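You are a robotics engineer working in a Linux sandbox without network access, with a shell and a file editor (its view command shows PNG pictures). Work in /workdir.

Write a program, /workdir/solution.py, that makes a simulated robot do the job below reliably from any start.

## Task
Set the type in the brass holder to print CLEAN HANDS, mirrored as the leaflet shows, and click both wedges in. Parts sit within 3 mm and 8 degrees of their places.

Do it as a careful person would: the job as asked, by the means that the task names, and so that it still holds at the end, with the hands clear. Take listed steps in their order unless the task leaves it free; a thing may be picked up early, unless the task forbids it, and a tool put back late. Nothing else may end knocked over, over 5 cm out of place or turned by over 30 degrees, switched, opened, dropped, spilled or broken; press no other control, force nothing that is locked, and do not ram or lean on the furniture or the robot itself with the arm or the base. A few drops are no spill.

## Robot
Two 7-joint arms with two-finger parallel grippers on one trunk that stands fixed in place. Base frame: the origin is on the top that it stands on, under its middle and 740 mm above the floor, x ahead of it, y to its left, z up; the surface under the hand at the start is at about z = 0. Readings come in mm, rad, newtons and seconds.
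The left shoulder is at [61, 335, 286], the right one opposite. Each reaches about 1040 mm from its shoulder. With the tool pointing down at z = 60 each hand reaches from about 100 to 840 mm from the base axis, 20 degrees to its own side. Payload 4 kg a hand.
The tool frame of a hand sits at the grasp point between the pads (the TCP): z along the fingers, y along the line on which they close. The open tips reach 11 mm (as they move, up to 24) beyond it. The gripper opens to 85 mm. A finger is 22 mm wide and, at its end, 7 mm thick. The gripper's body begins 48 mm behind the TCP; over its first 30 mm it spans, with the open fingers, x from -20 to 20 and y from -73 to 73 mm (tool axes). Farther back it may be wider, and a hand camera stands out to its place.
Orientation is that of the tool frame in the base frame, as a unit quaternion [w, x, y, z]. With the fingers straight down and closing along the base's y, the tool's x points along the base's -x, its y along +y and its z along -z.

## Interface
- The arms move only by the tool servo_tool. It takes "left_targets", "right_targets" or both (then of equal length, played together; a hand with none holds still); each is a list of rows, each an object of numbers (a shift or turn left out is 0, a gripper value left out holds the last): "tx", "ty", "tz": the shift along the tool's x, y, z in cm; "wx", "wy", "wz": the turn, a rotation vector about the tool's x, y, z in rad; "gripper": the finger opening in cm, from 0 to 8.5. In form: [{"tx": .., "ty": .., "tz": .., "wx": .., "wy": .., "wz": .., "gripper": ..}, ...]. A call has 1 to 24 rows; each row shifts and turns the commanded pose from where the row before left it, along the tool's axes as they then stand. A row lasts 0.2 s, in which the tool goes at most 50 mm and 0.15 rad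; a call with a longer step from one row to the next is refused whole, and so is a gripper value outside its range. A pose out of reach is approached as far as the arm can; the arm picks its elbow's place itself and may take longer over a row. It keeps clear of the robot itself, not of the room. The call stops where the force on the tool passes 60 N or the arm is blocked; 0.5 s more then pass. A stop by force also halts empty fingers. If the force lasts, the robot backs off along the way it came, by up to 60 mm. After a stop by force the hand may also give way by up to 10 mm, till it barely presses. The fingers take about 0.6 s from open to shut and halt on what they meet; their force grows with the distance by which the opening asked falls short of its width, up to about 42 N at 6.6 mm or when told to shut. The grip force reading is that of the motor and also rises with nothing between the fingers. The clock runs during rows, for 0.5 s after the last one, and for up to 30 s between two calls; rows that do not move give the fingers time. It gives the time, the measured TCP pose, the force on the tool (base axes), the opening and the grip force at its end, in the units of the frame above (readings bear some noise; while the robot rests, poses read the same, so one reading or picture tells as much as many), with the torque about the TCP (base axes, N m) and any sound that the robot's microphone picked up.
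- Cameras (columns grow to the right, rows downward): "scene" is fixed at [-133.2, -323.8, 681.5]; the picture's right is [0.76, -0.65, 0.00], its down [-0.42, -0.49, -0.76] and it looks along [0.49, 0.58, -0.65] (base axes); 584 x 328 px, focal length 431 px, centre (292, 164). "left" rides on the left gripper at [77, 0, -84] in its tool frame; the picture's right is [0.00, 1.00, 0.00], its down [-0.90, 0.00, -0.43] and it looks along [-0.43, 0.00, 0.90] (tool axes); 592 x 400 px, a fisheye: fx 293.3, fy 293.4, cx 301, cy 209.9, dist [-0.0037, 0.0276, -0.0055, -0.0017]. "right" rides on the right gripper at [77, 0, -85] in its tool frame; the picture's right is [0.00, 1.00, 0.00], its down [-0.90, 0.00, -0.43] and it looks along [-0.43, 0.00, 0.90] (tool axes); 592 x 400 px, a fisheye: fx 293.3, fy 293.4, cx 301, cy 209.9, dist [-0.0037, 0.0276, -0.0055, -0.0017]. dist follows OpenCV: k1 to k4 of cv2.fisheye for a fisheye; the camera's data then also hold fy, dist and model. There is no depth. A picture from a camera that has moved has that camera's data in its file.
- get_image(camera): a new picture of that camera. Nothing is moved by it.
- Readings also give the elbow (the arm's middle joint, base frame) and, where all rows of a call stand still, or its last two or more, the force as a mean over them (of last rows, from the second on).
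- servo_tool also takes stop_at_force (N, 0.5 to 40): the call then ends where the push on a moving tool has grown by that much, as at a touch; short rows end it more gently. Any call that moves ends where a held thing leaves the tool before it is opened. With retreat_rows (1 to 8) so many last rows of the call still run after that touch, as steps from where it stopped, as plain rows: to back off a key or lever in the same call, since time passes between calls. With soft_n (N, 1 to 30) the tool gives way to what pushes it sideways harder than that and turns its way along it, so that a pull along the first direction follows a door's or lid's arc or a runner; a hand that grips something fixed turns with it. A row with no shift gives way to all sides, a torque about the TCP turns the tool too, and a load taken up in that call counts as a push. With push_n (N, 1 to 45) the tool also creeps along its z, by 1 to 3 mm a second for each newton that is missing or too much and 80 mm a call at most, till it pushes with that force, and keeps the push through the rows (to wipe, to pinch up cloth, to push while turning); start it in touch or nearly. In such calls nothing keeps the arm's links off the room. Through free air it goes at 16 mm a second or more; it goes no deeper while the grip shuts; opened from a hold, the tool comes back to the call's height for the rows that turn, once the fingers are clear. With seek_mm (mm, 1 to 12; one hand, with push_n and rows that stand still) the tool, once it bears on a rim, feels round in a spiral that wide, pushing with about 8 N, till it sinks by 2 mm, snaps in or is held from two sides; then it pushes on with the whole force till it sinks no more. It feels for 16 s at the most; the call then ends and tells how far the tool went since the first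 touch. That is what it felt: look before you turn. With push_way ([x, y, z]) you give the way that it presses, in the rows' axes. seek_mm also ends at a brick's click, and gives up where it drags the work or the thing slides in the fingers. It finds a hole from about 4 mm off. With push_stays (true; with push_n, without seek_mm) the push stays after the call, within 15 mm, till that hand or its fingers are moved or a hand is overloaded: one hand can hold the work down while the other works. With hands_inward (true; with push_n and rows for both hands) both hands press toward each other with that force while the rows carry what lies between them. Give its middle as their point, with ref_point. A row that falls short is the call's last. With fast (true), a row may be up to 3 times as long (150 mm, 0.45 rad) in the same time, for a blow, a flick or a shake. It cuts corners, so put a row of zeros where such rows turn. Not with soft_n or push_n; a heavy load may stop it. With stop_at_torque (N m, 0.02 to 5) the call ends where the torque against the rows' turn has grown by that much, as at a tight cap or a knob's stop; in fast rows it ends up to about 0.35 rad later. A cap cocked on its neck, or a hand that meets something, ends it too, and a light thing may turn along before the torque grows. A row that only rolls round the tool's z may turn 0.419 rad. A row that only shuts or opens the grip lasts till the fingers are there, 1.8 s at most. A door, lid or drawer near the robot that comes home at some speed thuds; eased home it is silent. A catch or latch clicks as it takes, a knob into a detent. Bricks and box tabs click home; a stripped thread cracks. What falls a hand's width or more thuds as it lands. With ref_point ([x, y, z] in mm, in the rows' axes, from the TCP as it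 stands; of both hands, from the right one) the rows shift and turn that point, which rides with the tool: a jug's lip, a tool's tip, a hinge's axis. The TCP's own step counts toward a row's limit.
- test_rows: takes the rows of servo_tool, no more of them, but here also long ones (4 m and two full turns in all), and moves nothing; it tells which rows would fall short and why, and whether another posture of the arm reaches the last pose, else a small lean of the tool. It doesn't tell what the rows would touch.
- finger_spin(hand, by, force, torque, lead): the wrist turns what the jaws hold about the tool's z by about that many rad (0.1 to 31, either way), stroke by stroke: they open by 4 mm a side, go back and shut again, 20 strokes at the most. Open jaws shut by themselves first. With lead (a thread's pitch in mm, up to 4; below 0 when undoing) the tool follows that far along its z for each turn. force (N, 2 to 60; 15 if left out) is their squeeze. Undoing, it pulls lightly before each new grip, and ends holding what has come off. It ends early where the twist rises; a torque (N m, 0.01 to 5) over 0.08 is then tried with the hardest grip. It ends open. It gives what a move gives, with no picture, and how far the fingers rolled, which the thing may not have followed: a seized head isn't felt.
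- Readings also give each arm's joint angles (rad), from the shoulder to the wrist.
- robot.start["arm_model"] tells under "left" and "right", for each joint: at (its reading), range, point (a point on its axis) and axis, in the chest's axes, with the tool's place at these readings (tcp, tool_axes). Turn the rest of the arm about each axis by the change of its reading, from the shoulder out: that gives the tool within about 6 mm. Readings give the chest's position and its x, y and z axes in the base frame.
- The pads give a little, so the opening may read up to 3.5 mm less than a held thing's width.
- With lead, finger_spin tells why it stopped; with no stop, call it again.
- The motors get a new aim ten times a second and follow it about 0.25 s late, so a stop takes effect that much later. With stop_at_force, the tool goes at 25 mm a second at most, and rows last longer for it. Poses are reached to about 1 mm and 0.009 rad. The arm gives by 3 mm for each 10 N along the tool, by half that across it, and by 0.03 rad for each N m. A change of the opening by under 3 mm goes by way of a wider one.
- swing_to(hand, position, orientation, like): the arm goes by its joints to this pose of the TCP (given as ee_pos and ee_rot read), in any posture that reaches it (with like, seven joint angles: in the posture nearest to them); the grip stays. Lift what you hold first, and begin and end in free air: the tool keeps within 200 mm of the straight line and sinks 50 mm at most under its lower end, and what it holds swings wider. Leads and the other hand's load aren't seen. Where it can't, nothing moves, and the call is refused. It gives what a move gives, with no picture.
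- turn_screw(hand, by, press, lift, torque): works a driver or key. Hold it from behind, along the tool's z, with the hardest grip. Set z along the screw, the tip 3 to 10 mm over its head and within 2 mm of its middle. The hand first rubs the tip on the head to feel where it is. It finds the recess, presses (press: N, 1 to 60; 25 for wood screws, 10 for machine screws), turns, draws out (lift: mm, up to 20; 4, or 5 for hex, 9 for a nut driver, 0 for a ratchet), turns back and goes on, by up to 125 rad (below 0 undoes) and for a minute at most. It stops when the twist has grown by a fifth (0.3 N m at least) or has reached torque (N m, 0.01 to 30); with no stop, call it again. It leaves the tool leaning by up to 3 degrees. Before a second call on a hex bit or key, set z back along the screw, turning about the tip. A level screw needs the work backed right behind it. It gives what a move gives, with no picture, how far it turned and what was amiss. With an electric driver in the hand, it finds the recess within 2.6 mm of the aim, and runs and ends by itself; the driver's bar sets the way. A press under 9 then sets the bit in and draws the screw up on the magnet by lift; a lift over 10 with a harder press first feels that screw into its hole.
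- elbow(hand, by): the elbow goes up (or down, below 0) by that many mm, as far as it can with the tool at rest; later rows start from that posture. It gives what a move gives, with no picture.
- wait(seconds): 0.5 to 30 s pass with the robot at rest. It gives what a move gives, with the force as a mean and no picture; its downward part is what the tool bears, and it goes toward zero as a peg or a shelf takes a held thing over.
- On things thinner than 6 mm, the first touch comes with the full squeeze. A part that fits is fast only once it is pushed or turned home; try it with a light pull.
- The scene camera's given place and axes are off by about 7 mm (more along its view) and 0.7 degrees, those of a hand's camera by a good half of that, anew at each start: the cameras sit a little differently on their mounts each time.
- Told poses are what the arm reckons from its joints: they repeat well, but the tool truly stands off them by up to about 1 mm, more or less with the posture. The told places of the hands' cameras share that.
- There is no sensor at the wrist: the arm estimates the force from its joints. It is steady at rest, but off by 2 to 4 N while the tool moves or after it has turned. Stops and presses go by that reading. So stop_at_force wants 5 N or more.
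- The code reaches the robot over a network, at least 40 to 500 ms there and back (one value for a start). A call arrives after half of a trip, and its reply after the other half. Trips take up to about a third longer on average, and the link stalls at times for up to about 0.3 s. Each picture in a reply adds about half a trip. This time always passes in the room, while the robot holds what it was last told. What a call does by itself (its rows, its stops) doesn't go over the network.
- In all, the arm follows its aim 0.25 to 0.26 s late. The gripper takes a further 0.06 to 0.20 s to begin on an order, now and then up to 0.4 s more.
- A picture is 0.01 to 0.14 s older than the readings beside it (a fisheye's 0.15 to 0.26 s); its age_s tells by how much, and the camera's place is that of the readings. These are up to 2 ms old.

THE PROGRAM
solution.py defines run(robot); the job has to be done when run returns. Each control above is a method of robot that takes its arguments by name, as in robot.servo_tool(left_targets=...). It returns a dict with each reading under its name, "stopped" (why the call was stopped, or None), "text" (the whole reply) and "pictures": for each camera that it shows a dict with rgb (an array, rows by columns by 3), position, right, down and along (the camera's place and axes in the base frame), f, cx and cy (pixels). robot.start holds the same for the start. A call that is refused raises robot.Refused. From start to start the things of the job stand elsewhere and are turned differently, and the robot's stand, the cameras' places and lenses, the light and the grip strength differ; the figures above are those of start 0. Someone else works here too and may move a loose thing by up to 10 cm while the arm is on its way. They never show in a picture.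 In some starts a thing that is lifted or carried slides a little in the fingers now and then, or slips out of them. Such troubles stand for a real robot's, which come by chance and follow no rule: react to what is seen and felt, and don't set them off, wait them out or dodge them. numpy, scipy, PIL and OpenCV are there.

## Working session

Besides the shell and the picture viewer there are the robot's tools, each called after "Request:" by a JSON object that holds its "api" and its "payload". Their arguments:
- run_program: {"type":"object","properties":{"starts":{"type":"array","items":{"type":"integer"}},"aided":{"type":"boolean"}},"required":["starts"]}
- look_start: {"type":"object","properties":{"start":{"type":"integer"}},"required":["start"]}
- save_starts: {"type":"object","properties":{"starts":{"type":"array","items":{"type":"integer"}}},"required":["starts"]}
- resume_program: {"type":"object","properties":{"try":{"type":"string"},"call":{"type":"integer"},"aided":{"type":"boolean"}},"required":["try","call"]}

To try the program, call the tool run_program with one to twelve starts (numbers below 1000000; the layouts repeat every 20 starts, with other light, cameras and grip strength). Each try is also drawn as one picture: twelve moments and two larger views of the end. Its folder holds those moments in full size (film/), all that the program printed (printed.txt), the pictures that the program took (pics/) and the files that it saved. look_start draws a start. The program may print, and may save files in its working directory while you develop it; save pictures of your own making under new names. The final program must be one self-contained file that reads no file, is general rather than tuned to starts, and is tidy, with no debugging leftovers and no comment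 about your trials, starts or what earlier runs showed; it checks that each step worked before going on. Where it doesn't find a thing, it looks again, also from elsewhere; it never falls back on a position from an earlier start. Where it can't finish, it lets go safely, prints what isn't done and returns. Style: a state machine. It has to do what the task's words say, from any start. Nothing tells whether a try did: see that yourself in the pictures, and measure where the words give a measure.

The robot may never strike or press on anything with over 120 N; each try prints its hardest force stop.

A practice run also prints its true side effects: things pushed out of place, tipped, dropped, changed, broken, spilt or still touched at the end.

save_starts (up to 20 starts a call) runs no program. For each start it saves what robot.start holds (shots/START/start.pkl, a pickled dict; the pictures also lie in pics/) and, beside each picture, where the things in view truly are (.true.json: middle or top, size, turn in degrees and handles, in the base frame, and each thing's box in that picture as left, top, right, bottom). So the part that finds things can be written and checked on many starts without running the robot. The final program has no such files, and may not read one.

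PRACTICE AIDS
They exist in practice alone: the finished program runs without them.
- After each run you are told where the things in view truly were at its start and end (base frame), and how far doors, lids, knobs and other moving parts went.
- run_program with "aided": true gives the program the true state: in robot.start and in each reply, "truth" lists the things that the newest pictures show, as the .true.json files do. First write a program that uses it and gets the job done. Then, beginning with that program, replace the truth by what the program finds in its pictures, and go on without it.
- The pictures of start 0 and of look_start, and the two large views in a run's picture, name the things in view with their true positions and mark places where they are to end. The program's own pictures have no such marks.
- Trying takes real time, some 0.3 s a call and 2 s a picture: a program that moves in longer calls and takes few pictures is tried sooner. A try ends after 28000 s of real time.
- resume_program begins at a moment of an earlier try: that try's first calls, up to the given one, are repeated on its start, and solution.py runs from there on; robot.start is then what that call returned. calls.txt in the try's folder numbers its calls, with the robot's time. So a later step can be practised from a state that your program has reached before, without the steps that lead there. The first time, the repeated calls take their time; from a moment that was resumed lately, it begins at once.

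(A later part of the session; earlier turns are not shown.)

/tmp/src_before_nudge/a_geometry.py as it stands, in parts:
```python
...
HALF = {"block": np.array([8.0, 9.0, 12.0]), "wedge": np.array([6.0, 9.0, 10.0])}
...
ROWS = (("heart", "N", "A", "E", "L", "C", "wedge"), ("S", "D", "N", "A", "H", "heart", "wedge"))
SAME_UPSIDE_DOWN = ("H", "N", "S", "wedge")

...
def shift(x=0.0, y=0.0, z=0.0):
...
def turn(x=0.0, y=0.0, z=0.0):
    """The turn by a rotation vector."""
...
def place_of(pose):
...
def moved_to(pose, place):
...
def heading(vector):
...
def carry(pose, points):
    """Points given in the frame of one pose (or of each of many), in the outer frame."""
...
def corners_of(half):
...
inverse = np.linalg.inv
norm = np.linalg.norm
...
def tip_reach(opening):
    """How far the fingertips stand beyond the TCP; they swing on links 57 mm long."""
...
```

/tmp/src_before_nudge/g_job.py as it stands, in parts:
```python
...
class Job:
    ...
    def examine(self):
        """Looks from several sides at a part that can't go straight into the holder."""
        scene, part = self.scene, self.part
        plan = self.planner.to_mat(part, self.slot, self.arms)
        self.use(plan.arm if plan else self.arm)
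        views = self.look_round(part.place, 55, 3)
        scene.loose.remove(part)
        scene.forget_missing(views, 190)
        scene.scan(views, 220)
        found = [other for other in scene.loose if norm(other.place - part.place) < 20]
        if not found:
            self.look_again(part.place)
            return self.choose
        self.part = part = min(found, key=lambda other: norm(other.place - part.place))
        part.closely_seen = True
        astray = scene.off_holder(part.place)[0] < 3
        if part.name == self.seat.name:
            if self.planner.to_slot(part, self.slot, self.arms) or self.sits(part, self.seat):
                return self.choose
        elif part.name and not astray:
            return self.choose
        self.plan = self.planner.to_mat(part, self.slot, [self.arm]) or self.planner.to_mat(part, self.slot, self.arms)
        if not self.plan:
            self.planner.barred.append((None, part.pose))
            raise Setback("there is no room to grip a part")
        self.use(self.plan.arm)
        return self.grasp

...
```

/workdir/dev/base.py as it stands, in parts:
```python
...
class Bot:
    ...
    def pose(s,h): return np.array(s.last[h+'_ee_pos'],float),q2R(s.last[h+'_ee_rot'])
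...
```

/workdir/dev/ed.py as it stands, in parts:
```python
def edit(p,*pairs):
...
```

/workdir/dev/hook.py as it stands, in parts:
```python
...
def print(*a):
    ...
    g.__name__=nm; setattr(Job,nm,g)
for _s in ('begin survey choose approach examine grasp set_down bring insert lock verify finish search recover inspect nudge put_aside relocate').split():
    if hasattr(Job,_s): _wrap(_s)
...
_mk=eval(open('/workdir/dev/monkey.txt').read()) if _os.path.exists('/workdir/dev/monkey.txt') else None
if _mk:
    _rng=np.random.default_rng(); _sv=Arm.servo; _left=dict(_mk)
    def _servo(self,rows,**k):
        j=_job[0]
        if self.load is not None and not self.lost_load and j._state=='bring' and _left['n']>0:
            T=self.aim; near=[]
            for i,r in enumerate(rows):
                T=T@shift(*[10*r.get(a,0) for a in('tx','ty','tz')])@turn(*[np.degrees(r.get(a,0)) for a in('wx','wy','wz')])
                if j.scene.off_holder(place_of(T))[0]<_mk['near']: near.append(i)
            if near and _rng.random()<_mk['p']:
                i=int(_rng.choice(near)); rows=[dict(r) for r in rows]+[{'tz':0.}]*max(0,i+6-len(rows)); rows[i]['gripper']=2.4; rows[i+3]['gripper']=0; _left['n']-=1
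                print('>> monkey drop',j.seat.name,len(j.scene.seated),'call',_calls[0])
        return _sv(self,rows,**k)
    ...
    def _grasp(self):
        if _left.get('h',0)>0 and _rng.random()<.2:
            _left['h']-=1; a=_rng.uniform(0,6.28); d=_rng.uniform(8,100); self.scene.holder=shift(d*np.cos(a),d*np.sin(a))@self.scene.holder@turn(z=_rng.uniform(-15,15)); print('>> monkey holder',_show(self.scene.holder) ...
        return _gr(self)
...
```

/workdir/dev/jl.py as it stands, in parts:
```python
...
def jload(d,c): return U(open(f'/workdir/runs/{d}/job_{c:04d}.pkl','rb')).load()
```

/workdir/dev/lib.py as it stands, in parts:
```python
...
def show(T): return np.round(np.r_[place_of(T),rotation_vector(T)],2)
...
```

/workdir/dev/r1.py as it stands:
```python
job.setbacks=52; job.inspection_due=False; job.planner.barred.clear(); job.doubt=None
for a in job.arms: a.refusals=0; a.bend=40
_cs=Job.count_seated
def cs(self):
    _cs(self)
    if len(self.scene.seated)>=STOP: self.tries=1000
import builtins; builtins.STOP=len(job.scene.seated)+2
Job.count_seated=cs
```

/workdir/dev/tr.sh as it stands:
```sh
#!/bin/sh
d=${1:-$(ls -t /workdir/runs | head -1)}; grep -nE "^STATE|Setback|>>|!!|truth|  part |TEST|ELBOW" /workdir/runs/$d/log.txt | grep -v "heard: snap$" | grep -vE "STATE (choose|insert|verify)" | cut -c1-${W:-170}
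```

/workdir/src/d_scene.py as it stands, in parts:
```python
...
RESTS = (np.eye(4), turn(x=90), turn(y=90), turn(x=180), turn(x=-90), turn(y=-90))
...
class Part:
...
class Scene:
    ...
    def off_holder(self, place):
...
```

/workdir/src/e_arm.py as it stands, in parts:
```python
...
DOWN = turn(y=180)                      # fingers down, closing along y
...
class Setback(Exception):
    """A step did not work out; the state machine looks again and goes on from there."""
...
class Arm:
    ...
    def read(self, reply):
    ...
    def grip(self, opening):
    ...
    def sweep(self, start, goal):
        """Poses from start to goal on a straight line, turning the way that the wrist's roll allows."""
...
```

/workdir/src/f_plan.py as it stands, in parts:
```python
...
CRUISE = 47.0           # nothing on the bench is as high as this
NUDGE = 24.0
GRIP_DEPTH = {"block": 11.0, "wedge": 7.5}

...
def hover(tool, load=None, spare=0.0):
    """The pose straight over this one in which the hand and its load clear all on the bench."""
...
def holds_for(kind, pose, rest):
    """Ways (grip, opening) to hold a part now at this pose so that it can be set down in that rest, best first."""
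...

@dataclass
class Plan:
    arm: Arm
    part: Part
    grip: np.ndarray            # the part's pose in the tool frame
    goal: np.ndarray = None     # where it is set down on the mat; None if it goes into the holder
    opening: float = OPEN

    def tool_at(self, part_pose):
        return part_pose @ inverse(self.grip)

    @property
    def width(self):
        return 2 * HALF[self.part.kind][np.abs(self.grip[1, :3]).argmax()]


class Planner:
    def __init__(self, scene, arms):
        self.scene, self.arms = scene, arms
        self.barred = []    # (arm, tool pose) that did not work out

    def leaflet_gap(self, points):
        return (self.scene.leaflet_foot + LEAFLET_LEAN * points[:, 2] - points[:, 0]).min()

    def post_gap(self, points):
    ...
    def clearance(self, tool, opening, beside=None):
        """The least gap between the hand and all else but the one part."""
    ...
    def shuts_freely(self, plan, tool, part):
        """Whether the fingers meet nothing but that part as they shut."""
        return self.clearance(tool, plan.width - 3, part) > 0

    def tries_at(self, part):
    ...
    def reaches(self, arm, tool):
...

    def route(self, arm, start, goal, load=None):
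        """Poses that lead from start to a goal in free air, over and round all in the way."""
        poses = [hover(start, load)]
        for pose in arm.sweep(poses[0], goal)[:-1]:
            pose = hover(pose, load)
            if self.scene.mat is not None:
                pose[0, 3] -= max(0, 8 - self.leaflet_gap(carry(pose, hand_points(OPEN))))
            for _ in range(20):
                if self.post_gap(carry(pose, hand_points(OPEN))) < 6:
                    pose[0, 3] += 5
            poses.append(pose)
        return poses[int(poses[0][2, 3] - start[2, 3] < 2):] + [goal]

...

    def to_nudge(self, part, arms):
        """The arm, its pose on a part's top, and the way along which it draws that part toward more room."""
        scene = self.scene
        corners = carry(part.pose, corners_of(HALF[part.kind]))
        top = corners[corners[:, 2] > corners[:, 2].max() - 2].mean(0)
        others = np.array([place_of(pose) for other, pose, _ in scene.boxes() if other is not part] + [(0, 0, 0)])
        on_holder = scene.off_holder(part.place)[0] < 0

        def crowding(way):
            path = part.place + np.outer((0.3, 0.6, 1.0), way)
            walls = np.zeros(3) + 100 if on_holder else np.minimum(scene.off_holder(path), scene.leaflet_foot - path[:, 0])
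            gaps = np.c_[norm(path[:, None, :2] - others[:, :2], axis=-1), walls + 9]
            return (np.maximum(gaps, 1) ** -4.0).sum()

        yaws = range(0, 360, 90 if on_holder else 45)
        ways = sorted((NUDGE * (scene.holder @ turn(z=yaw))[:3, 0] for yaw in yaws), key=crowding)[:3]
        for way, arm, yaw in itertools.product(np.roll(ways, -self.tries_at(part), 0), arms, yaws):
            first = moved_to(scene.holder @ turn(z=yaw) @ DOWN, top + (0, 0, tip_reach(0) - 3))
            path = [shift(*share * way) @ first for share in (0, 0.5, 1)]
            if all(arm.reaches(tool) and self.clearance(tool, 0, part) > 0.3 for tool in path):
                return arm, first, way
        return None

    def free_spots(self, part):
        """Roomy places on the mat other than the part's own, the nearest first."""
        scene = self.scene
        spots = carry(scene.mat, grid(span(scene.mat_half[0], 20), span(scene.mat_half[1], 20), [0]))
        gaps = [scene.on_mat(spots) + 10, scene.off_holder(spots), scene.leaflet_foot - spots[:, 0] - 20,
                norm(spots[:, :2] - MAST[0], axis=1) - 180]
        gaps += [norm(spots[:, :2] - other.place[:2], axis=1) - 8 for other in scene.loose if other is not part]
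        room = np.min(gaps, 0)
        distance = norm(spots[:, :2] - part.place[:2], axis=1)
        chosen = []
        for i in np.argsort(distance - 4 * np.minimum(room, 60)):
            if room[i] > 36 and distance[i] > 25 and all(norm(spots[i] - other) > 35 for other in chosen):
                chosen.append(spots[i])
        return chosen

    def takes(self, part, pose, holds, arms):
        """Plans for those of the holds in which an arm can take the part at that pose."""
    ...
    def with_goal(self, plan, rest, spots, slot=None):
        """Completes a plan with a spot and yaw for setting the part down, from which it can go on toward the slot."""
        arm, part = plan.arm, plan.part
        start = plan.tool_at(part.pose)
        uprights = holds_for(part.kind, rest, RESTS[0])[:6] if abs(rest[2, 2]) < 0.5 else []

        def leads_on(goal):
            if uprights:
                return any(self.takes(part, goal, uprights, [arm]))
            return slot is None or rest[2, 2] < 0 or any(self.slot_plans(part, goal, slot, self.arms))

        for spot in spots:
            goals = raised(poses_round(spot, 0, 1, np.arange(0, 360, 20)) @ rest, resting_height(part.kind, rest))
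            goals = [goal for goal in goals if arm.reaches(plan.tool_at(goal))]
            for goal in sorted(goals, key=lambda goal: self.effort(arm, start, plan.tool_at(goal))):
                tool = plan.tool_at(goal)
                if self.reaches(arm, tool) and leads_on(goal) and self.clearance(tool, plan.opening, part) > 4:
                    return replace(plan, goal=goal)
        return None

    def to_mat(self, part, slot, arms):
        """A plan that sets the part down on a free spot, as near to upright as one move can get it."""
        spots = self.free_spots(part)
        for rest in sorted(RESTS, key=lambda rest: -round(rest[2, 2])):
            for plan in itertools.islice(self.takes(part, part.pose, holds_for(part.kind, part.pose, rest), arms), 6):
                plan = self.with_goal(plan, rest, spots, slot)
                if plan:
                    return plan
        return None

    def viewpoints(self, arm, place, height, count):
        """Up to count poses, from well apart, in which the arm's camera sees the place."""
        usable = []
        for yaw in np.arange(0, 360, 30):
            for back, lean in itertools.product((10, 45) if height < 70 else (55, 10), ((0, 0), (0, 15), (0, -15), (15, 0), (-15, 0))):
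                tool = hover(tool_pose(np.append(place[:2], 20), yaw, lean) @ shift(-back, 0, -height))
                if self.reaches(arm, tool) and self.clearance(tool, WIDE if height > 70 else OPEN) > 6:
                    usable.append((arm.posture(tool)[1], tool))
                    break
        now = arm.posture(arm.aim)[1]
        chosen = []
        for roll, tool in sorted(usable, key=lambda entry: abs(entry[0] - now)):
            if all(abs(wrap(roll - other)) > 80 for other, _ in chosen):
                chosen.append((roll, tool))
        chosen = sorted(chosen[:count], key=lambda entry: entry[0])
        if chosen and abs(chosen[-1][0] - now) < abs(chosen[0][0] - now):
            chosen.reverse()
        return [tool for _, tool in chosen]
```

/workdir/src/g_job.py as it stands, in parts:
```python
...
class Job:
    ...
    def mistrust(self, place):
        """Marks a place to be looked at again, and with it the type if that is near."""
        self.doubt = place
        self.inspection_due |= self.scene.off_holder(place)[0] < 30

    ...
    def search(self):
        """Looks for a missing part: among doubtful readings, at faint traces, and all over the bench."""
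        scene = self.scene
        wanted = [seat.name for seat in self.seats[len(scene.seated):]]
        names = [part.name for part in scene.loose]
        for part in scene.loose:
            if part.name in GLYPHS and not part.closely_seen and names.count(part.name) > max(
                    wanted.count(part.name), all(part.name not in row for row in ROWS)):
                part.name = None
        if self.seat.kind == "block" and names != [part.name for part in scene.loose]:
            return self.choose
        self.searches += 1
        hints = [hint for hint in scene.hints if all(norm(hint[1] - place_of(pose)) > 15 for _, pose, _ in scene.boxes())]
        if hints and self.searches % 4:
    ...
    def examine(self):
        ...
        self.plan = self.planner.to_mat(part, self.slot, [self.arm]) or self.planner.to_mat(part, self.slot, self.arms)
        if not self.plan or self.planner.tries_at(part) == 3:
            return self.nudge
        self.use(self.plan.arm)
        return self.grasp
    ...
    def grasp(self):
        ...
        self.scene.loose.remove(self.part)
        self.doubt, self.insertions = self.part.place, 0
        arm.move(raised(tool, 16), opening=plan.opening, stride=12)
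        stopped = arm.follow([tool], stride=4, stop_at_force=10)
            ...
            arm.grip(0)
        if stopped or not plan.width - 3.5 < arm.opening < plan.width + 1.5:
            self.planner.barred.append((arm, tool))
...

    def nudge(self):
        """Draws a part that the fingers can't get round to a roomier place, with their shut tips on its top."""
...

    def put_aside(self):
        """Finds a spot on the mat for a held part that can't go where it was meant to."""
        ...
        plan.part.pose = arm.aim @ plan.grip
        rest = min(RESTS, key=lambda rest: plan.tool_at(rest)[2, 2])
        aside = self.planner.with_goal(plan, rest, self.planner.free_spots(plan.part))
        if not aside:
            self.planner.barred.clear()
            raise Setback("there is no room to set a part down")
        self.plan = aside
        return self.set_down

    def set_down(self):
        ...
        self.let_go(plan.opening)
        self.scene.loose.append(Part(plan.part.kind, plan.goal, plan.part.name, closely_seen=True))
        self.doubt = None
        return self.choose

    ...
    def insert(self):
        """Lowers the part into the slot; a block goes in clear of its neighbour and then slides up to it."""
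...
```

```bash
cd /workdir && python3 - <<'E'
import sys; sys.path.insert(0,'dev'); from ed import edit
edit('src/f_plan.py',
(('''    def to_nudge(''','''    def free_spots('''),''),
('''NUDGE = 24.0
''',''),
('''@dataclass
class Plan:''','''def pinches_for(kind, pose):
    """Holds from straight above on whatever edges of a part stand out, best first."""
    corners = carry(moved_to(pose, 0), corners_of(HALF[kind]))
    level = heading(pose[:3, np.abs(pose[2, :3]).argmin()])
    holds = []
    for yaw, tips, aside in itertools.product(range(0, 360, 45), range(-7, 10), (0, 5, -5)):
        frame = turn(z=level + yaw) @ DOWN
        width = np.ptp(corners @ frame[:3, 1])
        tool = moved_to(frame, place_of(pose) + (0, 0, tips + tip_reach(width))) @ shift(aside)
        holds.append((tips + width / 3 + abs(aside) / 3 + yaw % 90 / 9, inverse(tool) @ pose, width + 8))
    return [hold[1:] for hold in sorted(holds, key=lambda hold: hold[0])]


@dataclass
class Plan:'''),
('''    @property
    def width(self):
        return 2 * HALF[self.part.kind][np.abs(self.grip[1, :3]).argmax()]
''','''    @property
    def face_on(self):
        """Whether the pads lie flat on the part; held by its edges it may turn in them."""
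        return np.abs(self.grip[1, :3]).max() > 0.99

    @property
    def width(self):
        return 2 * np.abs(self.grip[1, :3]) @ HALF[self.part.kind]

    @property
    def least_width(self):
        return self.width - 3.5 if self.face_on else 9.0
'''),
('''self.clearance(tool, plan.width - 3, part) > 0''','''self.clearance(tool, plan.least_width, part) > 0'''),
('''        uprights = holds_for(part.kind, rest, RESTS[0])[:6] if abs(rest[2, 2]) < 0.5 else []
''','''        uprights = holds_for(part.kind, rest, RESTS[0])[:6] if slot is not None and abs(rest[2, 2]) < 0.5 else []
'''),
(('''        for rest in sorted(RESTS, key=lambda rest: -round''','''    def viewpoints'''),
'''        ways = [(rest, holds_for(part.kind, part.pose, rest), slot)
                for rest in sorted(RESTS, key=lambda rest: -round(rest[2, 2]))]
        ways.insert(0 if self.tries_at(part) % 3 == 2 else len(ways),
                    (moved_to(part.pose, 0), pinches_for(part.kind, part.pose), None))
        for rest, holds, onward in ways:
            for plan in itertools.islice(self.takes(part, part.pose, holds, arms), 6):
                plan = self.with_goal(plan, rest, spots, onward)
                if plan:
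                    return plan
        return None

'''))
edit('src/g_job.py',
(('''    def nudge(self):''','''    def put_aside'''),''),
('''        if not self.plan or self.planner.tries_at(part) == 3:
            return self.nudge
''','''        if not self.plan:
            self.planner.barred.append((None, part.pose))
            raise Setback("there is no room to grip a part")
'''),
('''not plan.width - 3.5 < arm.opening''','''not plan.least_width < arm.opening'''),
('''        rest = min(RESTS, key=lambda rest: plan.tool_at(rest)[2, 2])
        aside = self.planner.with_goal(plan, rest, self.planner.free_spots(plan.part))
        if not aside:
            self.planner.barred.clear()
            raise Setback("there is no room to set a part down")
        self.plan = aside
        return self.set_down
''','''        spots = self.planner.free_spots(plan.part)
        for rest in min(RESTS, key=lambda rest: plan.tool_at(rest)[2, 2]), moved_to(plan.part.pose, 0):
            aside = self.planner.with_goal(plan, rest, spots)
            if aside:
                self.plan = aside
                return self.set_down
        self.planner.barred.clear()
        raise Setback("there is no room to set a part down")
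'''),
('''        self.scene.loose.append(Part(plan.part.kind, plan.goal, plan.part.name, closely_seen=True))
        self.doubt = None
''','''        if plan.face_on:
            self.scene.loose.append(Part(plan.part.kind, plan.goal, plan.part.name, closely_seen=True))
            self.doubt = None
'''),
('''        self.doubt, self.insertions = self.part.place, 0
''','''        self.mistrust(self.part.place)
        self.insertions = 0
'''),
('''self.scene.off_holder(place)[0] < 30''','''self.scene.off_holder(place)[0] < 20'''),
)
E
sed -i 's/nudge put_aside/put_aside/' dev/hook.py; ./build.sh; cat > /tmp/t.py <<'E'
exec(open('/workdir/dev/jl.py').read())
import os
for d,c in (('019_start18',383),('019_start17',148),('019_start16',466)):
    j,s=jload(d,c); p=j.part; print(d,s,show(p.pose))
    for k in range(3):
        t=time.time(); pl=j.planner.to_mat(p,j.slot,j.arms); print('to_mat',pl and (show(pl.tool_at(p.pose)),pl.opening,pl.face_on,show(pl.goal)),time.time()-t)
        if pl: j.planner.barred.append((pl.arm,pl.tool_at(p.pose)))
E
python3 /tmp/t.py; echo "019_start18 383 r1.py choose" > dev/resume.txt
```

```text
1804 solution.py
019_start18 recover [321.5   12.47  27.47  37.53 -37.38 -84.57]
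to_mat (array([321.48,   7.47,  45.81, 127.57, 126.99,  -0.  ]), np.float64(37.87531267403055), np.False_, array([400.  ,  64.5 ,  20.75,  41.74, -29.11, -66.  ])) 1.3388049602508545
to_mat (array([321.48,   7.47,  45.81, 127.57, 126.99,  -0.  ]), np.float64(37.87531267403055), np.False_, array([400.  ,  64.5 ,  20.75,  37.53, -37.38, -84.57])) 0.20399904251098633
to_mat (array([ 321.48,    7.47,   45.81, -126.99,  127.57,    0.  ]), np.float64(37.87531267403056), np.False_, array([400.  ,  64.5 ,  20.75,  41.74, -29.11, -66.  ])) 1.3057711124420166
019_start17 recover [323.6   44.3   24.04  43.28 101.22 -99.63]
to_mat (array([323.6 ,  44.3 ,  46.75, 127.65, 126.91,   0.  ]), np.float64(32.06206320715289), np.False_, array([400.  ,  75.5 ,  18.23,  23.76, 101.68, -86.16])) 1.4174854755401611
to_mat (array([323.6 ,  44.3 ,  46.75, 127.65, 126.91,   0.  ]), np.float64(32.06206320715289), np.False_, array([400.  ,  75.5 ,  18.23,  43.28, 101.22, -99.63])) 0.24105238914489746
to_mat (array([ 323.6 ,   44.3 ,   46.75, -126.91,  127.65,    0.  ]), np.float64(32.06206320715289), np.False_, array([400.  ,  75.5 ,  18.23,  23.76, 101.68, -86.16])) 1.4583754539489746
019_start16 recover [325.63  47.47  27.95  43.44  49.32 -14.31]
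to_mat (array([325.63,  47.47,  45.67,  75.25, 163.51,  -0.  ]), np.float64(31.830078276536558), np.False_, array([398.5 ,  55.5 ,  21.55,  43.44,  49.32, -14.31])) 1.235154628753662
to_mat (array([ 325.63,   47.47,   45.67, -163.51,   75.25,    0.  ]), np.float64(31.830078276536558), np.False_, array([398.5 ,  55.5 ,  21.55,  43.44,  49.32, -14.31])) 0.1089937686920166
to_mat (array([ 325.63,   47.47,   45.67, -163.51,   75.25,    0.  ]), np.float64(31.830078276536558), np.False_, array([398.5 ,  55.5 ,  21.55,  43.44,  49.32, -14.31])) 1.192244291305542
```

Request:
{"api": "resume_program", "payload": {"try": "019_start18", "call": 383, "aided": true}}

```text
start 18: the program ran to its end; ended at 684 s after 146 calls; force stops 0; side effects: none; picture: runs/024_start18/film.png
truly, at the start (base frame, mm): heart type block middle [219.0, -29.0, 18.0], turned 27.0 degrees; letter n type block middle [397.0, 53.0, 18.0], turned 72.0 degrees; letter a type block middle [195.0, 22.0, 18.0], turned -9.0 degrees; letter e type block middle [192.0, 61.0, 18.0], turned -31.0 degrees; letter l type block middle [283.0, 256.0, 18.0], turned -102.0 degrees; letter c type block middle [244.0, 150.0, 18.0], turned 6.0 degrees; letter s type block middle [315.0, -330.0, 18.0], turned 174.0 degrees; letter d type block middle [400.0, 225.0, 18.0], turned 4.0 degrees; letter n type block middle [463.0, 53.0, 18.0], turned -28.0 degrees; letter a type block middle [255.0, 99.0, 18.0], turned -15.0 degrees; letter h type block middle [441.0, -151.0, 18.0], turned 6.0 degrees; heart type block middle [425.0, 171.0, 18.0], turned -34.0 degrees; locking wedge middle [347.0, 164.0, 16.0], turned 46.0 degrees; locking wedge middle [257.0, -269.0, 16.0], turned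 -177.0 degrees; letter t type block middle [341.0, 114.0, 18.0], turned -90.0 degrees; letter y type block middle [398.0, -146.0, 18.0], turned -87.0 degrees
truly, at the end (base frame, mm): heart type block middle [324.0, 31.0, 24.0], turned -90.0 degrees; letter n type block middle [420.0, -15.0, 14.0], turned 20.0 degrees; letter a type block middle [195.0, 22.0, 18.0], turned -9.0 degrees; letter e type block middle [192.0, 61.0, 18.0], turned -31.0 degrees; letter l type block middle [283.0, 256.0, 18.0], turned -102.0 degrees; letter c type block middle [244.0, 150.0, 18.0], turned 6.0 degrees; letter s type block middle [315.0, -330.0, 18.0], turned 174.0 degrees; letter d type block middle [400.0, 225.0, 18.0], turned 4.0 degrees; letter n type block middle [324.0, 15.0, 24.0], turned -90.0 degrees; letter a type block middle [324.0, -3.0, 24.0], turned -90.0 degrees; letter h type block middle [441.0, -151.0, 18.0], turned 6.0 degrees; heart type block middle [425.0, 171.0, 18.0], turned -34.0 degrees; locking wedge middle [347.0, 164.0, 16.0], turned 46.0 degrees; locking wedge middle [257.0, -269.0, 16.0], turned -177.0 degrees; letter y type block middle [398.0, -146.0, 18.0], turned -87.0 degrees; letter t type block middle [341.0, 114.0, 18.0], turned -90.0 degrees
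Not done: E in row 1
Not done: L in row 1
Not done: C in row 1
Not done: wedge in row 1
Not done: S in row 2
Not done: D in row 2
Not done: N in row 2
Not done: A in row 2
Not done: H in row 2
Not done: heart in row 2
Not done: wedge in row 2
```

```bash
cd /workdir && dev/tr.sh | head -40; grep -A7 "STATE grasp" runs/024_start18/log.txt | head -9| cut -c1-150; echo "019_start17 148 r1.py choose" > dev/resume.txt
```

```text
2:STATE examine call 383 t 492 1 (None, [321.0, 12.0, 27.0])
13:    part None [321.6  12.4  27.5  36.5 -36.6 -84.9] 0.72
14:      truth N [322.0, 13.0, 27.0] -90.0 45 est-true [-0.4 -0.6  0.5]
15:STATE grasp call 398 t 509 1 (None, [322.0, 12.0, 27.0])
21:STATE set_down call 406 t 525 1 (None, [322.0, 12.0, 27.0])
35:STATE inspect call 425 t 548 1 (None, [322.0, 12.0, 27.0])
42:STATE examine call 433 t 557 1 (None, [406.0, 47.0, 14.0])
54:    part None [407.1  47.7  14.   55.4  77.1 -55.4] 0.83
55:      truth N [406.0, 48.0, 14.0] 109.0 90 est-true [ 1.1 -0.3  0. ]
56:STATE grasp call 452 t 580 1 (None, [407.0, 48.0, 14.0])
63:STATE set_down call 462 t 596 1 (None, [407.0, 48.0, 14.0])
70:STATE examine call 470 t 608 1 (None, [440.0, 64.0, 18.0])
81:    part N [440.8  65.   18.    0.    0.  -58.7] 0.95
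82:      truth N [440.0, 66.0, 18.0] -58.0 0 est-true [ 0.8 -1.   0. ]
84:STATE approach call 487 t 627 1 ('N', [441.0, 65.0, 18.0])
87:    part N [441.2  64.7  18.    0.    0.  -58.7] 0.89
88:      truth N [440.0, 66.0, 18.0] -58.0 0 est-true [ 1.2 -1.3  0. ]
89:STATE grasp call 490 t 630 1 ('N', [441.0, 65.0, 18.0])
93:STATE bring call 494 t 638 1 ('N', [441.0, 65.0, 18.0])
97:      truth N [323.0, 16.0, 59.0] -90.0 0 est-true [ 1.7 -2.1 -1.2]
109:STATE approach call 506 t 652 2 ('A', [255.0, 98.0, 18.0])
113:    part A [256.2  98.6  18.    0.    0.  -17.5] 0.94
114:      truth A [255.0, 99.0, 18.0] -15.0 0 est-true [ 1.2 -0.4  0. ]
115:STATE grasp call 511 t 658 2 ('A', [256.0, 99.0, 18.0])
119:STATE bring call 515 t 665 2 ('A', [256.0, 99.0, 18.0])
123:      truth A [325.0, -1.0, 60.0] -89.0 0 est-true [ 0.9 -1.3 -1.5]
135:STATE finish call 527 t 680 3 ('A', [256.0, 99.0, 18.0])
STATE grasp call 398 t 509 1 (None, [322.0, 12.0, 27.0])
    mv l 517.0 [319.4   8.7  71.8] e [-0.8 -0.2  0.1] [ 0.  -0.1  0.1] F [ 1. -2. -1.] w 37.7 j [  45   34   -8  111    8   36 -127] [ 35. -60.] el [2
    mv l 518.9 [321.6   7.4  70.9] e [-0.3  0.2 -0. ] [ 0.2 -0.   0. ] F [ 1. -1.  0.] w 37.7 j [  50   34   -2  111    2   36 -142] [ 36. -39.] el [2
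    mv l 519.8 [321.6   7.4  61.8] e [ 0.5 -0.3 -0. ] [ 0.2 -0.   0. ] F [ 0. -0.  0.] w 37.7
    mv l 521.6 [321.6   7.4  45.8] e [-0.1 -0.  -0.2] [ 0.2 -0.   0. ] F [ 0. -2.  0.] w 37.7
    mv l 525.1 [321.5   7.4  80.6] e [-0.  -0.1  0.4] [ 0.1 -0.   0. ] F [ 1.  0. -0.] w 18.0
STATE set_down call 406 t 525 1 (None, [322.0, 12.0, 27.0])
    mv l 526.9 [401.8  59.5  80.6] e [-0.1 -0.1 -0.7] [-0.3  0.  -0.3] F [2. 1. 1.] w 18.0 j [  40   34    3  107   -3   39 -145] [ 39. -33.] el [245 
--
```

Request:
{"api": "resume_program", "payload": {"try": "019_start17", "call": 148, "aided": true}}

```text
start 17: the program ran to its end; ended at 322 s after 100 calls; force stops 0; side effects: none; picture: runs/025_start17/film.png
truly, at the start (base frame, mm): heart type block middle [452.0, -225.0, 18.0], turned 135.0 degrees; letter n type block middle [415.0, -168.0, 18.0], turned 39.0 degrees; letter a type block middle [495.0, 51.0, 18.0], turned -29.0 degrees; letter e type block middle [408.0, -62.0, 18.0], turned -151.0 degrees; letter l type block middle [475.0, 125.0, 18.0], turned 4.0 degrees; letter c type block middle [270.0, 130.0, 18.0], turned 38.0 degrees; letter s type block middle [407.0, 10.0, 18.0], turned 12.0 degrees; letter d type block middle [272.0, 217.0, 18.0], turned 11.0 degrees; letter n type block middle [328.0, 126.0, 18.0], turned -1.0 degrees; letter a type block middle [450.0, -88.0, 18.0], turned 103.0 degrees; letter h type block middle [238.0, -141.0, 18.0], turned -83.0 degrees; heart type block middle [201.0, 38.0, 18.0], turned 56.0 degrees; locking wedge middle [410.0, 246.0, 16.0], turned 87.0 degrees; locking wedge middle [413.0, -240.0, 16.0], turned 177.0 degrees; letter t type block middle [341.0, 164.0, 18.0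], turned -90.0 degrees; green work mat middle [359.0, 34.0, 3.0], turned -90.0 degrees
truly, at the end (base frame, mm): heart type block middle [452.0, -225.0, 18.0], turned 135.0 degrees; letter n type block middle [324.0, 64.0, 24.0], turned 91.0 degrees; letter a type block middle [324.0, 48.0, 24.0], turned -89.0 degrees; letter e type block middle [408.0, -62.0, 18.0], turned -151.0 degrees; letter l type block middle [475.0, 125.0, 18.0], turned 4.0 degrees; letter c type block middle [270.0, 130.0, 18.0], turned 38.0 degrees; letter s type block middle [407.0, 10.0, 18.0], turned 12.0 degrees; letter d type block middle [272.0, 217.0, 18.0], turned 11.0 degrees; letter n type block middle [372.0, 62.0, 15.0], turned -169.0 degrees; letter a type block middle [450.0, -88.0, 18.0], turned 103.0 degrees; letter h type block middle [238.0, -141.0, 18.0], turned -83.0 degrees; heart type block middle [324.0, 81.0, 24.0], turned -89.0 degrees; locking wedge middle [410.0, 246.0, 16.0], turned 87.0 degrees; locking wedge middle [413.0, -240.0, 16.0], turned 177.0 degrees; letter t type block middle [341.0, 164.0, 18.0], turned -90.0 degrees; letter y type block middle [398.0, -96.0, 18.0], turned -87.0 degrees
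Setback: the part slipped out
Not done: E in row 1
Not done: L in row 1
Not done: C in row 1
Not done: wedge in row 1
Not done: S in row 2
Not done: D in row 2
Not done: N in row 2
Not done: A in row 2
Not done: H in row 2
Not done: heart in row 2
Not done: wedge in row 2
```

```bash
cd /workdir && dev/tr.sh | head -40; grep -A7 "STATE grasp" runs/025_start17/log.txt | head -9| cut -c1-150; rm dev/resume.txt
```

```text
2:STATE examine call 148 t 196 1 (None, [324.0, 44.0, 24.0])
13:    part None [324.1  44.4  23.7  43.  104.1 -97.4] 0.71
14:      truth N [323.0, 45.0, 24.0] -180.0 90 est-true [ 1.1 -0.6 -0.3]
15:STATE grasp call 163 t 213 1 (None, [324.0, 44.0, 24.0])
21:STATE set_down call 171 t 228 1 (None, [324.0, 44.0, 24.0])
22:    !! left 230.1 stopped in row 4 (left hand): the held thing left the tool; the commanded pose is now the measured one
24:Setback: the part slipped out
25:STATE recover call 173 t 230 1 (None, [324.0, 44.0, 24.0])
38:STATE inspect call 188 t 245 1 (None, [324.0, 44.0, 24.0])
45:STATE approach call 196 t 254 1 ('N', [416.0, -167.0, 18.0])
49:    part N [ 416.6 -168.4   18.    -0.    -0.  -140.5] 0.94
50:      truth N [415.0, -168.0, 18.0] 39.0 0 est-true [ 1.6 -0.4  0. ]
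51:STATE grasp call 201 t 259 1 ('N', [417.0, -168.0, 18.0])
55:STATE bring call 205 t 266 1 ('N', [417.0, -168.0, 18.0])
59:      truth N [324.0, 65.0, 60.0] 89.0 1 est-true [ 1.3  0.9 -0.8]
71:STATE approach call 217 t 281 2 ('A', [496.0, 52.0, 18.0])
78:    part A [496.1  52.3  18.    0.    0.  -29. ] 0.94
79:      truth A [495.0, 51.0, 18.0] -29.0 0 est-true [1.1 1.3 0. ]
80:STATE grasp call 228 t 294 2 ('A', [496.0, 52.0, 18.0])
84:STATE bring call 232 t 302 2 ('A', [496.0, 52.0, 18.0])
88:      truth A [324.0, 48.0, 60.0] -90.0 1 est-true [ 0.7  0.8 -1.3]
100:STATE finish call 244 t 316 3 ('A', [496.0, 52.0, 18.0])
STATE grasp call 163 t 213 1 (None, [324.0, 44.0, 24.0])
    mv l 220.5 [321.7  44.4  72. ] e [ 0.   0.4 -0.2] [ 0.  -0.1 -0. ] F [-1. -4. -0.] w 30.8 j [  37   32  -14  116   14   34 -131] [ 33. -63.] el [2
    mv l 222.3 [324.1  44.4  70.9] e [ 0.6 -0.6  0.3] [ 0.1 -0.1  0.3] F [-2. -3.  1.] w 30.8 j [  41   32   -9  116    9   33 -147] [ 33. -42.] el [2
    mv l 223.2 [324.1  44.4  62.4] e [-0.6  0.5 -0.5] [0.2 0.  0.1] F [ 0. -2.  1.] w 30.8
    mv l 224.8 [324.1  44.4  46.4] e [ 0.3 -0.5  0.1] [ 0.  -0.2 -0.4] F [ 0. -1.  0.] w 30.8
    mv l 228.5 [324.2  44.1  82.3] e [-0.5  0.3  0.2] [-0.3  0.4 -0.2] F [ 0.  1. -2.] w 22.8
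STATE set_down call 171 t 228 1 (None, [324.0, 44.0, 24.0])
    !! left 230.1 stopped in row 4 (left hand): the held thing left the tool; the commanded pose is now the measured one
--
```

```bash
cd /workdir && python3 - <<'E'
import sys; sys.path.insert(0,'dev'); from ed import edit
edit('src/f_plan.py',
('''        poses = [hover(start, load)]
        for pose in arm.sweep(poses[0], goal)[:-1]:
            pose = hover(pose, load)
''','''        poses = [hover(start, load)]
        straight = arm.sweep(poses[0], goal)[:-1]
        for i, pose in enumerate(straight, 1):
            if load is not None:
                wide = shift(*self.detour(start, goal, i / (len(straight) + 1))) @ pose
                pose = wide if arm.reaches(wide) else pose
            pose = hover(pose, load)
'''),
('''    def route(self''','''    def detour(self, start, goal, share):
        """The shift aside, at a share of the way, that keeps a carried part from passing over the spare type."""
        way = (place_of(goal) - place_of(start)) * (1, 1, 0)
        length = norm(way) + 1e-6
        aside = np.cross((0, 0, 1), way) / length
        offset = 0.0
        for part in self.scene.loose:
            passing, gap = np.array([way / length ** 2, aside]) @ (part.place - place_of(start))
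            if part.name in SPARES and 15 < passing * length < length - 15 and abs(gap) < BERTH:
                offset += (gap - np.copysign(BERTH, gap)) * min(share / passing, (1 - share) / (1 - passing))
        return offset * aside

    def route(self'''),
('''GRIP_DEPTH = {''','''BERTH = 45.0            # how wide of a spare block a part is carried
GRIP_DEPTH = {'''))
edit('src/a_geometry.py',('''SAME_UPSIDE_DOWN =''','''SPARES = ("T", "Y")
SAME_UPSIDE_DOWN ='''))
edit('src/g_job.py',('''all(part.name not in row for row in ROWS))''','''part.name in SPARES)'''))
edit('dev/hook.py',
("and j._state=='bring' and _left['n']>0:","and j._state=='bring' and _left['n']>0 and len(j.scene.seated) not in _done and len(j.scene.seated) in _mk.get('at',range(14)):"),
("_left=dict(_mk)","_left=dict(_mk); _done=set()"),
("_left['n']-=1\n","_left['n']-=1; _done.add(len(j.scene.seated))\n"),
("if _left.get('h',0)>0 and _rng.random()<.2:","if _left.get('h',0)>0 and _rng.random()<.1:"))
E
./build.sh; echo "dict(n=8,p=.6,near=5,h=1,at=range(4,14))" > dev/monkey.txt; cat > dev/ok.py <<'E'
import sys,re
txt=sys.stdin.read()
E
```

```text
1822 solution.py
```

Request:
{"api": "run_program", "payload": {"starts": [1,2,3,5], "aided": true}}

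```text
start 1: the program ran to its end; ended at 1829 s after 1420 calls; force stops 0; side effects: none; picture: runs/026_start1/film.png
truly, at the start (base frame, mm): heart type block middle [473.0, 35.0, 18.0], turned 10.0 degrees; letter n type block middle [225.0, -3.0, 18.0], turned -171.0 degrees; letter a type block middle [437.0, 218.0, 18.0], turned 74.0 degrees; letter e type block middle [258.0, 159.0, 18.0], turned -70.0 degrees; letter l type block middle [414.0, 265.0, 18.0], turned 170.0 degrees; letter c type block middle [211.0, 250.0, 18.0], turned 27.0 degrees; letter s type block middle [365.0, 42.0, 18.0], turned 178.0 degrees; letter d type block middle [498.0, 88.0, 18.0], turned -57.0 degrees; letter n type block middle [294.0, 166.0, 18.0], turned 151.0 degrees; letter a type block middle [423.0, -63.0, 18.0], turned -48.0 degrees; letter h type block middle [431.0, -205.0, 18.0], turned 130.0 degrees; heart type block middle [251.0, 234.0, 18.0], turned 175.0 degrees; locking wedge middle [477.0, 134.0, 16.0], turned 58.0 degrees; locking wedge middle [217.0, 182.0, 16.0], turned 84.0 degrees; letter y type block middle [398.0, -96.0, 18.0], turned -87.0 degrees; letter t type block middle [341.0, 164.0, 18.0], turned -90.0 degrees
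truly, at the end (base frame, mm): heart type block middle [473.0, 35.0, 18.0], turned 10.0 degrees; letter n type block middle [284.0, 49.0, 24.0], turned -91.0 degrees; letter a type block middle [324.0, 49.0, 24.0], turned -90.0 degrees; letter e type block middle [323.0, 32.0, 24.0], turned -91.0 degrees; letter l type block middle [323.0, 16.0, 24.0], turned -90.0 degrees; letter c type block middle [324.0, 0.0, 24.0], turned -90.0 degrees; letter s type block middle [284.0, 81.0, 24.0], turned -90.0 degrees; letter d type block middle [284.0, 65.0, 24.0], turned -91.0 degrees; letter n type block middle [324.0, 65.0, 24.0], turned 90.0 degrees; letter a type block middle [284.0, 33.0, 24.0], turned -91.0 degrees; letter h type block middle [286.0, 16.0, 27.0], turned 90.0 degrees; heart type block middle [324.0, 81.0, 24.0], turned -90.0 degrees; locking wedge middle [477.0, 134.0, 16.0], turned 58.0 degrees; locking wedge middle [324.0, -14.0, 22.0], turned 90.0 degrees; letter t type block middle [341.0, 164.0, 18.0], turned -90.0 degrees; letter y type block middle [398.0, -96.0, 18.0], turned -87.0 degrees
>> monkey drop L 4 call 205
Setback: the part slipped out
>> monkey holder [366.5 103.6  21.6  -0.   -0.  -92.8]
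>> monkey drop C 5 call 409
Setback: the part slipped out
>> monkey drop S 7 call 581
Setback: the part slipped out
>> monkey drop D 8 call 776
Setback: the part slipped out
>> monkey drop N 9 call 877
Setback: the part slipped out
>> monkey drop H 11 call 1075
Setback: the part slipped out
Setback: there is no room to grip a part
Setback: there is no room to grip a part
Setback: there is no room to grip a part
Setback: there is no room to grip a part
Setback: there is no room to grip a part
Setback: a pose is out of reach
Setback: there is no room to grip a part
Setback: there is no room to grip a part
Setback: there is no room to grip a part
Setback: there is no room to grip a part
Setback: there is no room to grip a part
Not done: H in row 2
Not done: heart in row 2
Not done: wedge in row 2

start 2: the program ran to its end; ended at 1615 s after 1213 calls; force stops 0; side effects: none; picture: runs/026_start2/film.png
truly, at the start (base frame, mm): heart type block middle [462.0, -27.0, 18.0], turned -133.0 degrees; letter n type block middle [446.0, -78.0, 18.0], turned 157.0 degrees; letter a type block middle [425.0, 111.0, 18.0], turned 89.0 degrees; letter e type block middle [404.0, 356.0, 18.0], turned 53.0 degrees; letter l type block middle [396.0, 49.0, 18.0], turned -50.0 degrees; letter c type block middle [471.0, 315.0, 18.0], turned 51.0 degrees; letter s type block middle [457.0, -158.0, 18.0], turned -12.0 degrees; letter d type block middle [417.0, 10.0, 18.0], turned -23.0 degrees; letter n type block middle [437.0, 188.0, 18.0], turned -175.0 degrees; letter a type block middle [239.0, -182.0, 18.0], turned 69.0 degrees; letter h type block middle [208.0, 159.0, 18.0], turned -69.0 degrees; heart type block middle [206.0, 30.0, 18.0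], turned 168.0 degrees; locking wedge middle [201.0, 124.0, 16.0], turned -131.0 degrees; locking wedge middle [357.0, -57.0, 16.0], turned -146.0 degrees; letter t type block middle [341.0, 214.0, 18.0], turned -90.0 degrees; stamp leaflet middle [650.0, 109.0, 133.0], turned -90.0 degrees
truly, at the end (base frame, mm): heart type block middle [284.0, 51.0, 24.0], turned -90.0 degrees; letter n type block middle [284.0, 99.0, 24.0], turned 90.0 degrees; letter a type block middle [324.0, 99.0, 24.0], turned -90.0 degrees; letter e type block middle [324.0, 83.0, 24.0], turned -90.0 degrees; letter l type block middle [324.0, 67.0, 24.0], turned -90.0 degrees; letter c type block middle [324.0, 51.0, 24.0], turned -90.0 degrees; letter s type block middle [284.0, 131.0, 24.0], turned -90.0 degrees; letter d type block middle [284.0, 115.0, 24.0], turned -90.0 degrees; letter n type block middle [324.0, 115.0, 24.0], turned 90.0 degrees; letter a type block middle [284.0, 83.0, 24.0], turned -90.0 degrees; letter h type block middle [284.0, 67.0, 24.0], turned -90.0 degrees; heart type block middle [324.0, 131.0, 24.0], turned -90.0 degrees; locking wedge middle [284.0, 36.0, 22.0], turned -90.0 degrees; locking wedge middle [324.0, 36.0, 22.0], turned 90.0 degrees; letter t type block middle [341.0, 214.0, 18.0], turned -90.0 degrees; green work mat middle [359.0, 84.0, 3.0], turned -90.0 degrees
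>> monkey drop C 5 call 199
Setback: the part slipped out
>> monkey holder [335.3  40.3  22.1   0.    0.  -83.1]
>> monkey drop wedge 6 call 370
Setback: the part slipped out
>> monkey drop S 7 call 533
Setback: the part slipped out
>> monkey drop D 8 call 686
Setback: the part slipped out
>> monkey drop A 10 call 868
Setback: the part slipped out
>> monkey drop heart 12 call 1006
Setback: the part slipped out
The type is set and both wedges have clicked in.

start 3: the program ran to its end; ended at 3107 s after 2234 calls; force stops 0; side effects: none; picture: runs/026_start3/film.png
truly, at the start (base frame, mm): heart type block middle [234.0, -226.0, 18.0], turned 136.0 degrees; letter n type block middle [438.0, -222.0, 18.0], turned 18.0 degrees; letter a type block middle [456.0, 172.0, 18.0], turned 64.0 degrees; letter e type block middle [199.0, 134.0, 18.0], turned -150.0 degrees; letter l type block middle [492.0, 160.0, 18.0], turned 117.0 degrees; letter c type block middle [209.0, -4.0, 18.0], turned -76.0 degrees; letter s type block middle [369.0, -226.0, 18.0], turned 90.0 degrees; letter d type block middle [427.0, -19.0, 18.0], turned -85.0 degrees; letter n type block middle [472.0, 93.0, 18.0], turned 26.0 degrees; letter a type block middle [351.0, -94.0, 18.0], turned -99.0 degrees; letter h type block middle [235.0, 121.0, 18.0], turned -3.0 degrees; heart type block middle [416.0, 128.0, 18.0], turned -37.0 degrees; locking wedge middle [474.0, 258.0, 16.0], turned 29.0 degrees; locking wedge middle [261.0, 273.0, 16.0], turned 83.0 degrees; letter y type block middle [398.0, -96.0, 18.0], turned -87.0 degrees; stamp leaflet middle [639.0, 34.0, 133.0], turned -90.0 degrees
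truly, at the end (base frame, mm): heart type block middle [234.0, -226.0, 18.0], turned 136.0 degrees; letter n type block middle [438.0, -222.0, 18.0], turned 18.0 degrees; letter a type block middle [325.0, 49.0, 24.0], turned -90.0 degrees; letter e type block middle [324.0, 33.0, 24.0], turned -90.0 degrees; letter l type block middle [325.0, 17.0, 24.0], turned -90.0 degrees; letter c type block middle [324.0, 1.0, 24.0], turned -90.0 degrees; letter s type block middle [285.0, 80.0, 24.0], turned 90.0 degrees; letter d type block middle [286.0, 56.0, 27.0], turned -91.0 degrees; letter n type block middle [325.0, 65.0, 24.0], turned 90.0 degrees; letter a type block middle [351.0, -94.0, 18.0], turned -99.0 degrees; letter h type block middle [235.0, 121.0, 18.0], turned -3.0 degrees; heart type block middle [324.0, 81.0, 24.0], turned -90.0 degrees; locking wedge middle [325.0, -14.0, 22.0], turned 90.0 degrees; locking wedge middle [261.0, 273.0, 16.0], turned 83.0 degrees; letter t type block middle [341.0, 164.0, 18.0], turned -90.0 degrees; letter y type block middle [398.0, -96.0, 18.0], turned -87.0 degrees
>> monkey holder [ 254.5   62.1   22.    -0.    -0.  -100.3]
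>> monkey drop L 4 call 277
Setback: the part slipped out
Setback: the fingers did not get the part
Setback: the arm fell short
Setback: the fingers did not get the part
Setback: the arm fell short
Setback: the fingers did not get the part
Setback: the arm fell short
Setback: the fingers did not get the part
Setback: the arm fell short
Setback: there is no room to grip a part
Setback: the fingers did not get the part
Setback: the arm fell short
>> monkey drop C 5 call 843
Setback: the part slipped out
>> monkey drop wedge 6 call 1046
Setback: the part slipped out
Setback: stopped in row 5 (left hand): the force on the tool changed by as much as was asked; the commanded pose now lies on the row's line, as far along as the tool got
Setback: stopped in row 5 (left hand): the force on the tool changed by as much as was asked; the commanded pose now lies on the row's line, as far along as the tool got
Setback: the part slipped out
Setback: stopped in row 1 (left hand): the held thing left the tool; the commanded pose is now the measured one
Setback: a wedge did not click
Setback: a wedge did not click
Setback: a wedge did not click
>> monkey drop S 7 call 1232
Setback: the part slipped out
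Setback: a wedge did not click
Setback: a wedge did not click
Setback: a wedge did not click
>> monkey drop D 8 call 1374
Setback: the part slipped out
Not done: D in row 2
Not done: N in row 2
Not done: A in row 2
Not done: H in row 2
Not done: heart in row 2
Not done: wedge in row 2
Not done: a wedge has not clicked in

start 5: the program ran to its end; ended at 1753 s after 1316 calls; force stops 0; side effects: none; picture: runs/026_start5/film.png
truly, at the start (base frame, mm): heart type block middle [387.0, -78.0, 18.0], turned 137.0 degrees; letter n type block middle [384.0, 103.0, 18.0], turned -149.0 degrees; letter a type block middle [459.0, 46.0, 18.0], turned -61.0 degrees; letter e type block middle [450.0, 221.0, 18.0], turned -85.0 degrees; letter l type block middle [412.0, 41.0, 18.0], turned 60.0 degrees; letter c type block middle [421.0, 432.0, 18.0], turned 120.0 degrees; letter s type block middle [263.0, -20.0, 18.0], turned 137.0 degrees; letter d type block middle [479.0, 141.0, 18.0], turned -175.0 degrees; letter n type block middle [486.0, -10.0, 18.0], turned -14.0 degrees; letter a type block middle [300.0, -196.0, 18.0], turned -101.0 degrees; letter h type block middle [373.0, 175.0, 18.0], turned 65.0 degrees; heart type block middle [197.0, 102.0, 18.0], turned -157.0 degrees; locking wedge middle [377.0, -168.0, 16.0], turned -166.0 degrees; locking wedge middle [222.0, -108.0, 16.0], turned 53.0 degrees; letter t type block middle [341.0, 264.0, 18.0], turned -90.0 degrees; green work mat middle [359.0, 134.0, 3.0], turned -90.0 degrees
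truly, at the end (base frame, mm): heart type block middle [284.0, 100.0, 24.0], turned -90.0 degrees; letter n type block middle [324.0, 165.0, 24.0], turned -90.0 degrees; letter a type block middle [324.0, 149.0, 24.0], turned -90.0 degrees; letter e type block middle [324.0, 133.0, 24.0], turned -90.0 degrees; letter l type block middle [324.0, 117.0, 24.0], turned -90.0 degrees; letter c type block middle [324.0, 101.0, 24.0], turned -90.0 degrees; letter s type block middle [284.0, 181.0, 24.0], turned 90.0 degrees; letter d type block middle [284.0, 165.0, 24.0], turned -90.0 degrees; letter n type block middle [284.0, 149.0, 24.0], turned 90.0 degrees; letter a type block middle [284.0, 133.0, 24.0], turned -90.0 degrees; letter h type block middle [284.0, 117.0, 24.0], turned -90.0 degrees; heart type block middle [324.0, 181.0, 24.0], turned -90.0 degrees; locking wedge middle [324.0, 86.0, 22.0], turned -90.0 degrees; locking wedge middle [284.0, 86.0, 22.0], turned 90.0 degrees; letter t type block middle [341.0, 264.0, 18.0], turned -90.0 degrees; green work mat middle [359.0, 134.0, 3.0], turned -90.0 degrees
>> monkey drop C 5 call 216
Setback: the part slipped out
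>> monkey drop wedge 6 call 340
Setback: the part slipped out
Setback: the part does not show in the fingers
Setback: stopped in row 1 (right hand): the held thing left the tool; the commanded pose is now the measured one
>> monkey drop D 8 call 559
Setback: the part slipped out
>> monkey holder [372.2 126.1  21.8   0.    0.  -84.6]
>> monkey drop N 9 call 696
Setback: the part slipped out
Setback: there is no room to grip a part
Setback: there is no room to grip a part
>> monkey drop A 10 call 857
Setback: the part slipped out
>> monkey drop H 11 call 952
Setback: the part slipped out
Setback: the part slipped out
Setback: stopped in row 1 (right hand): the held thing left the tool; the commanded pose is now the measured one
>> monkey drop heart 12 call 1085
Setback: the part slipped out
>> monkey drop wedge 13 call 1272
Setback: the part slipped out
The type is set and both wedges have clicked in.
```

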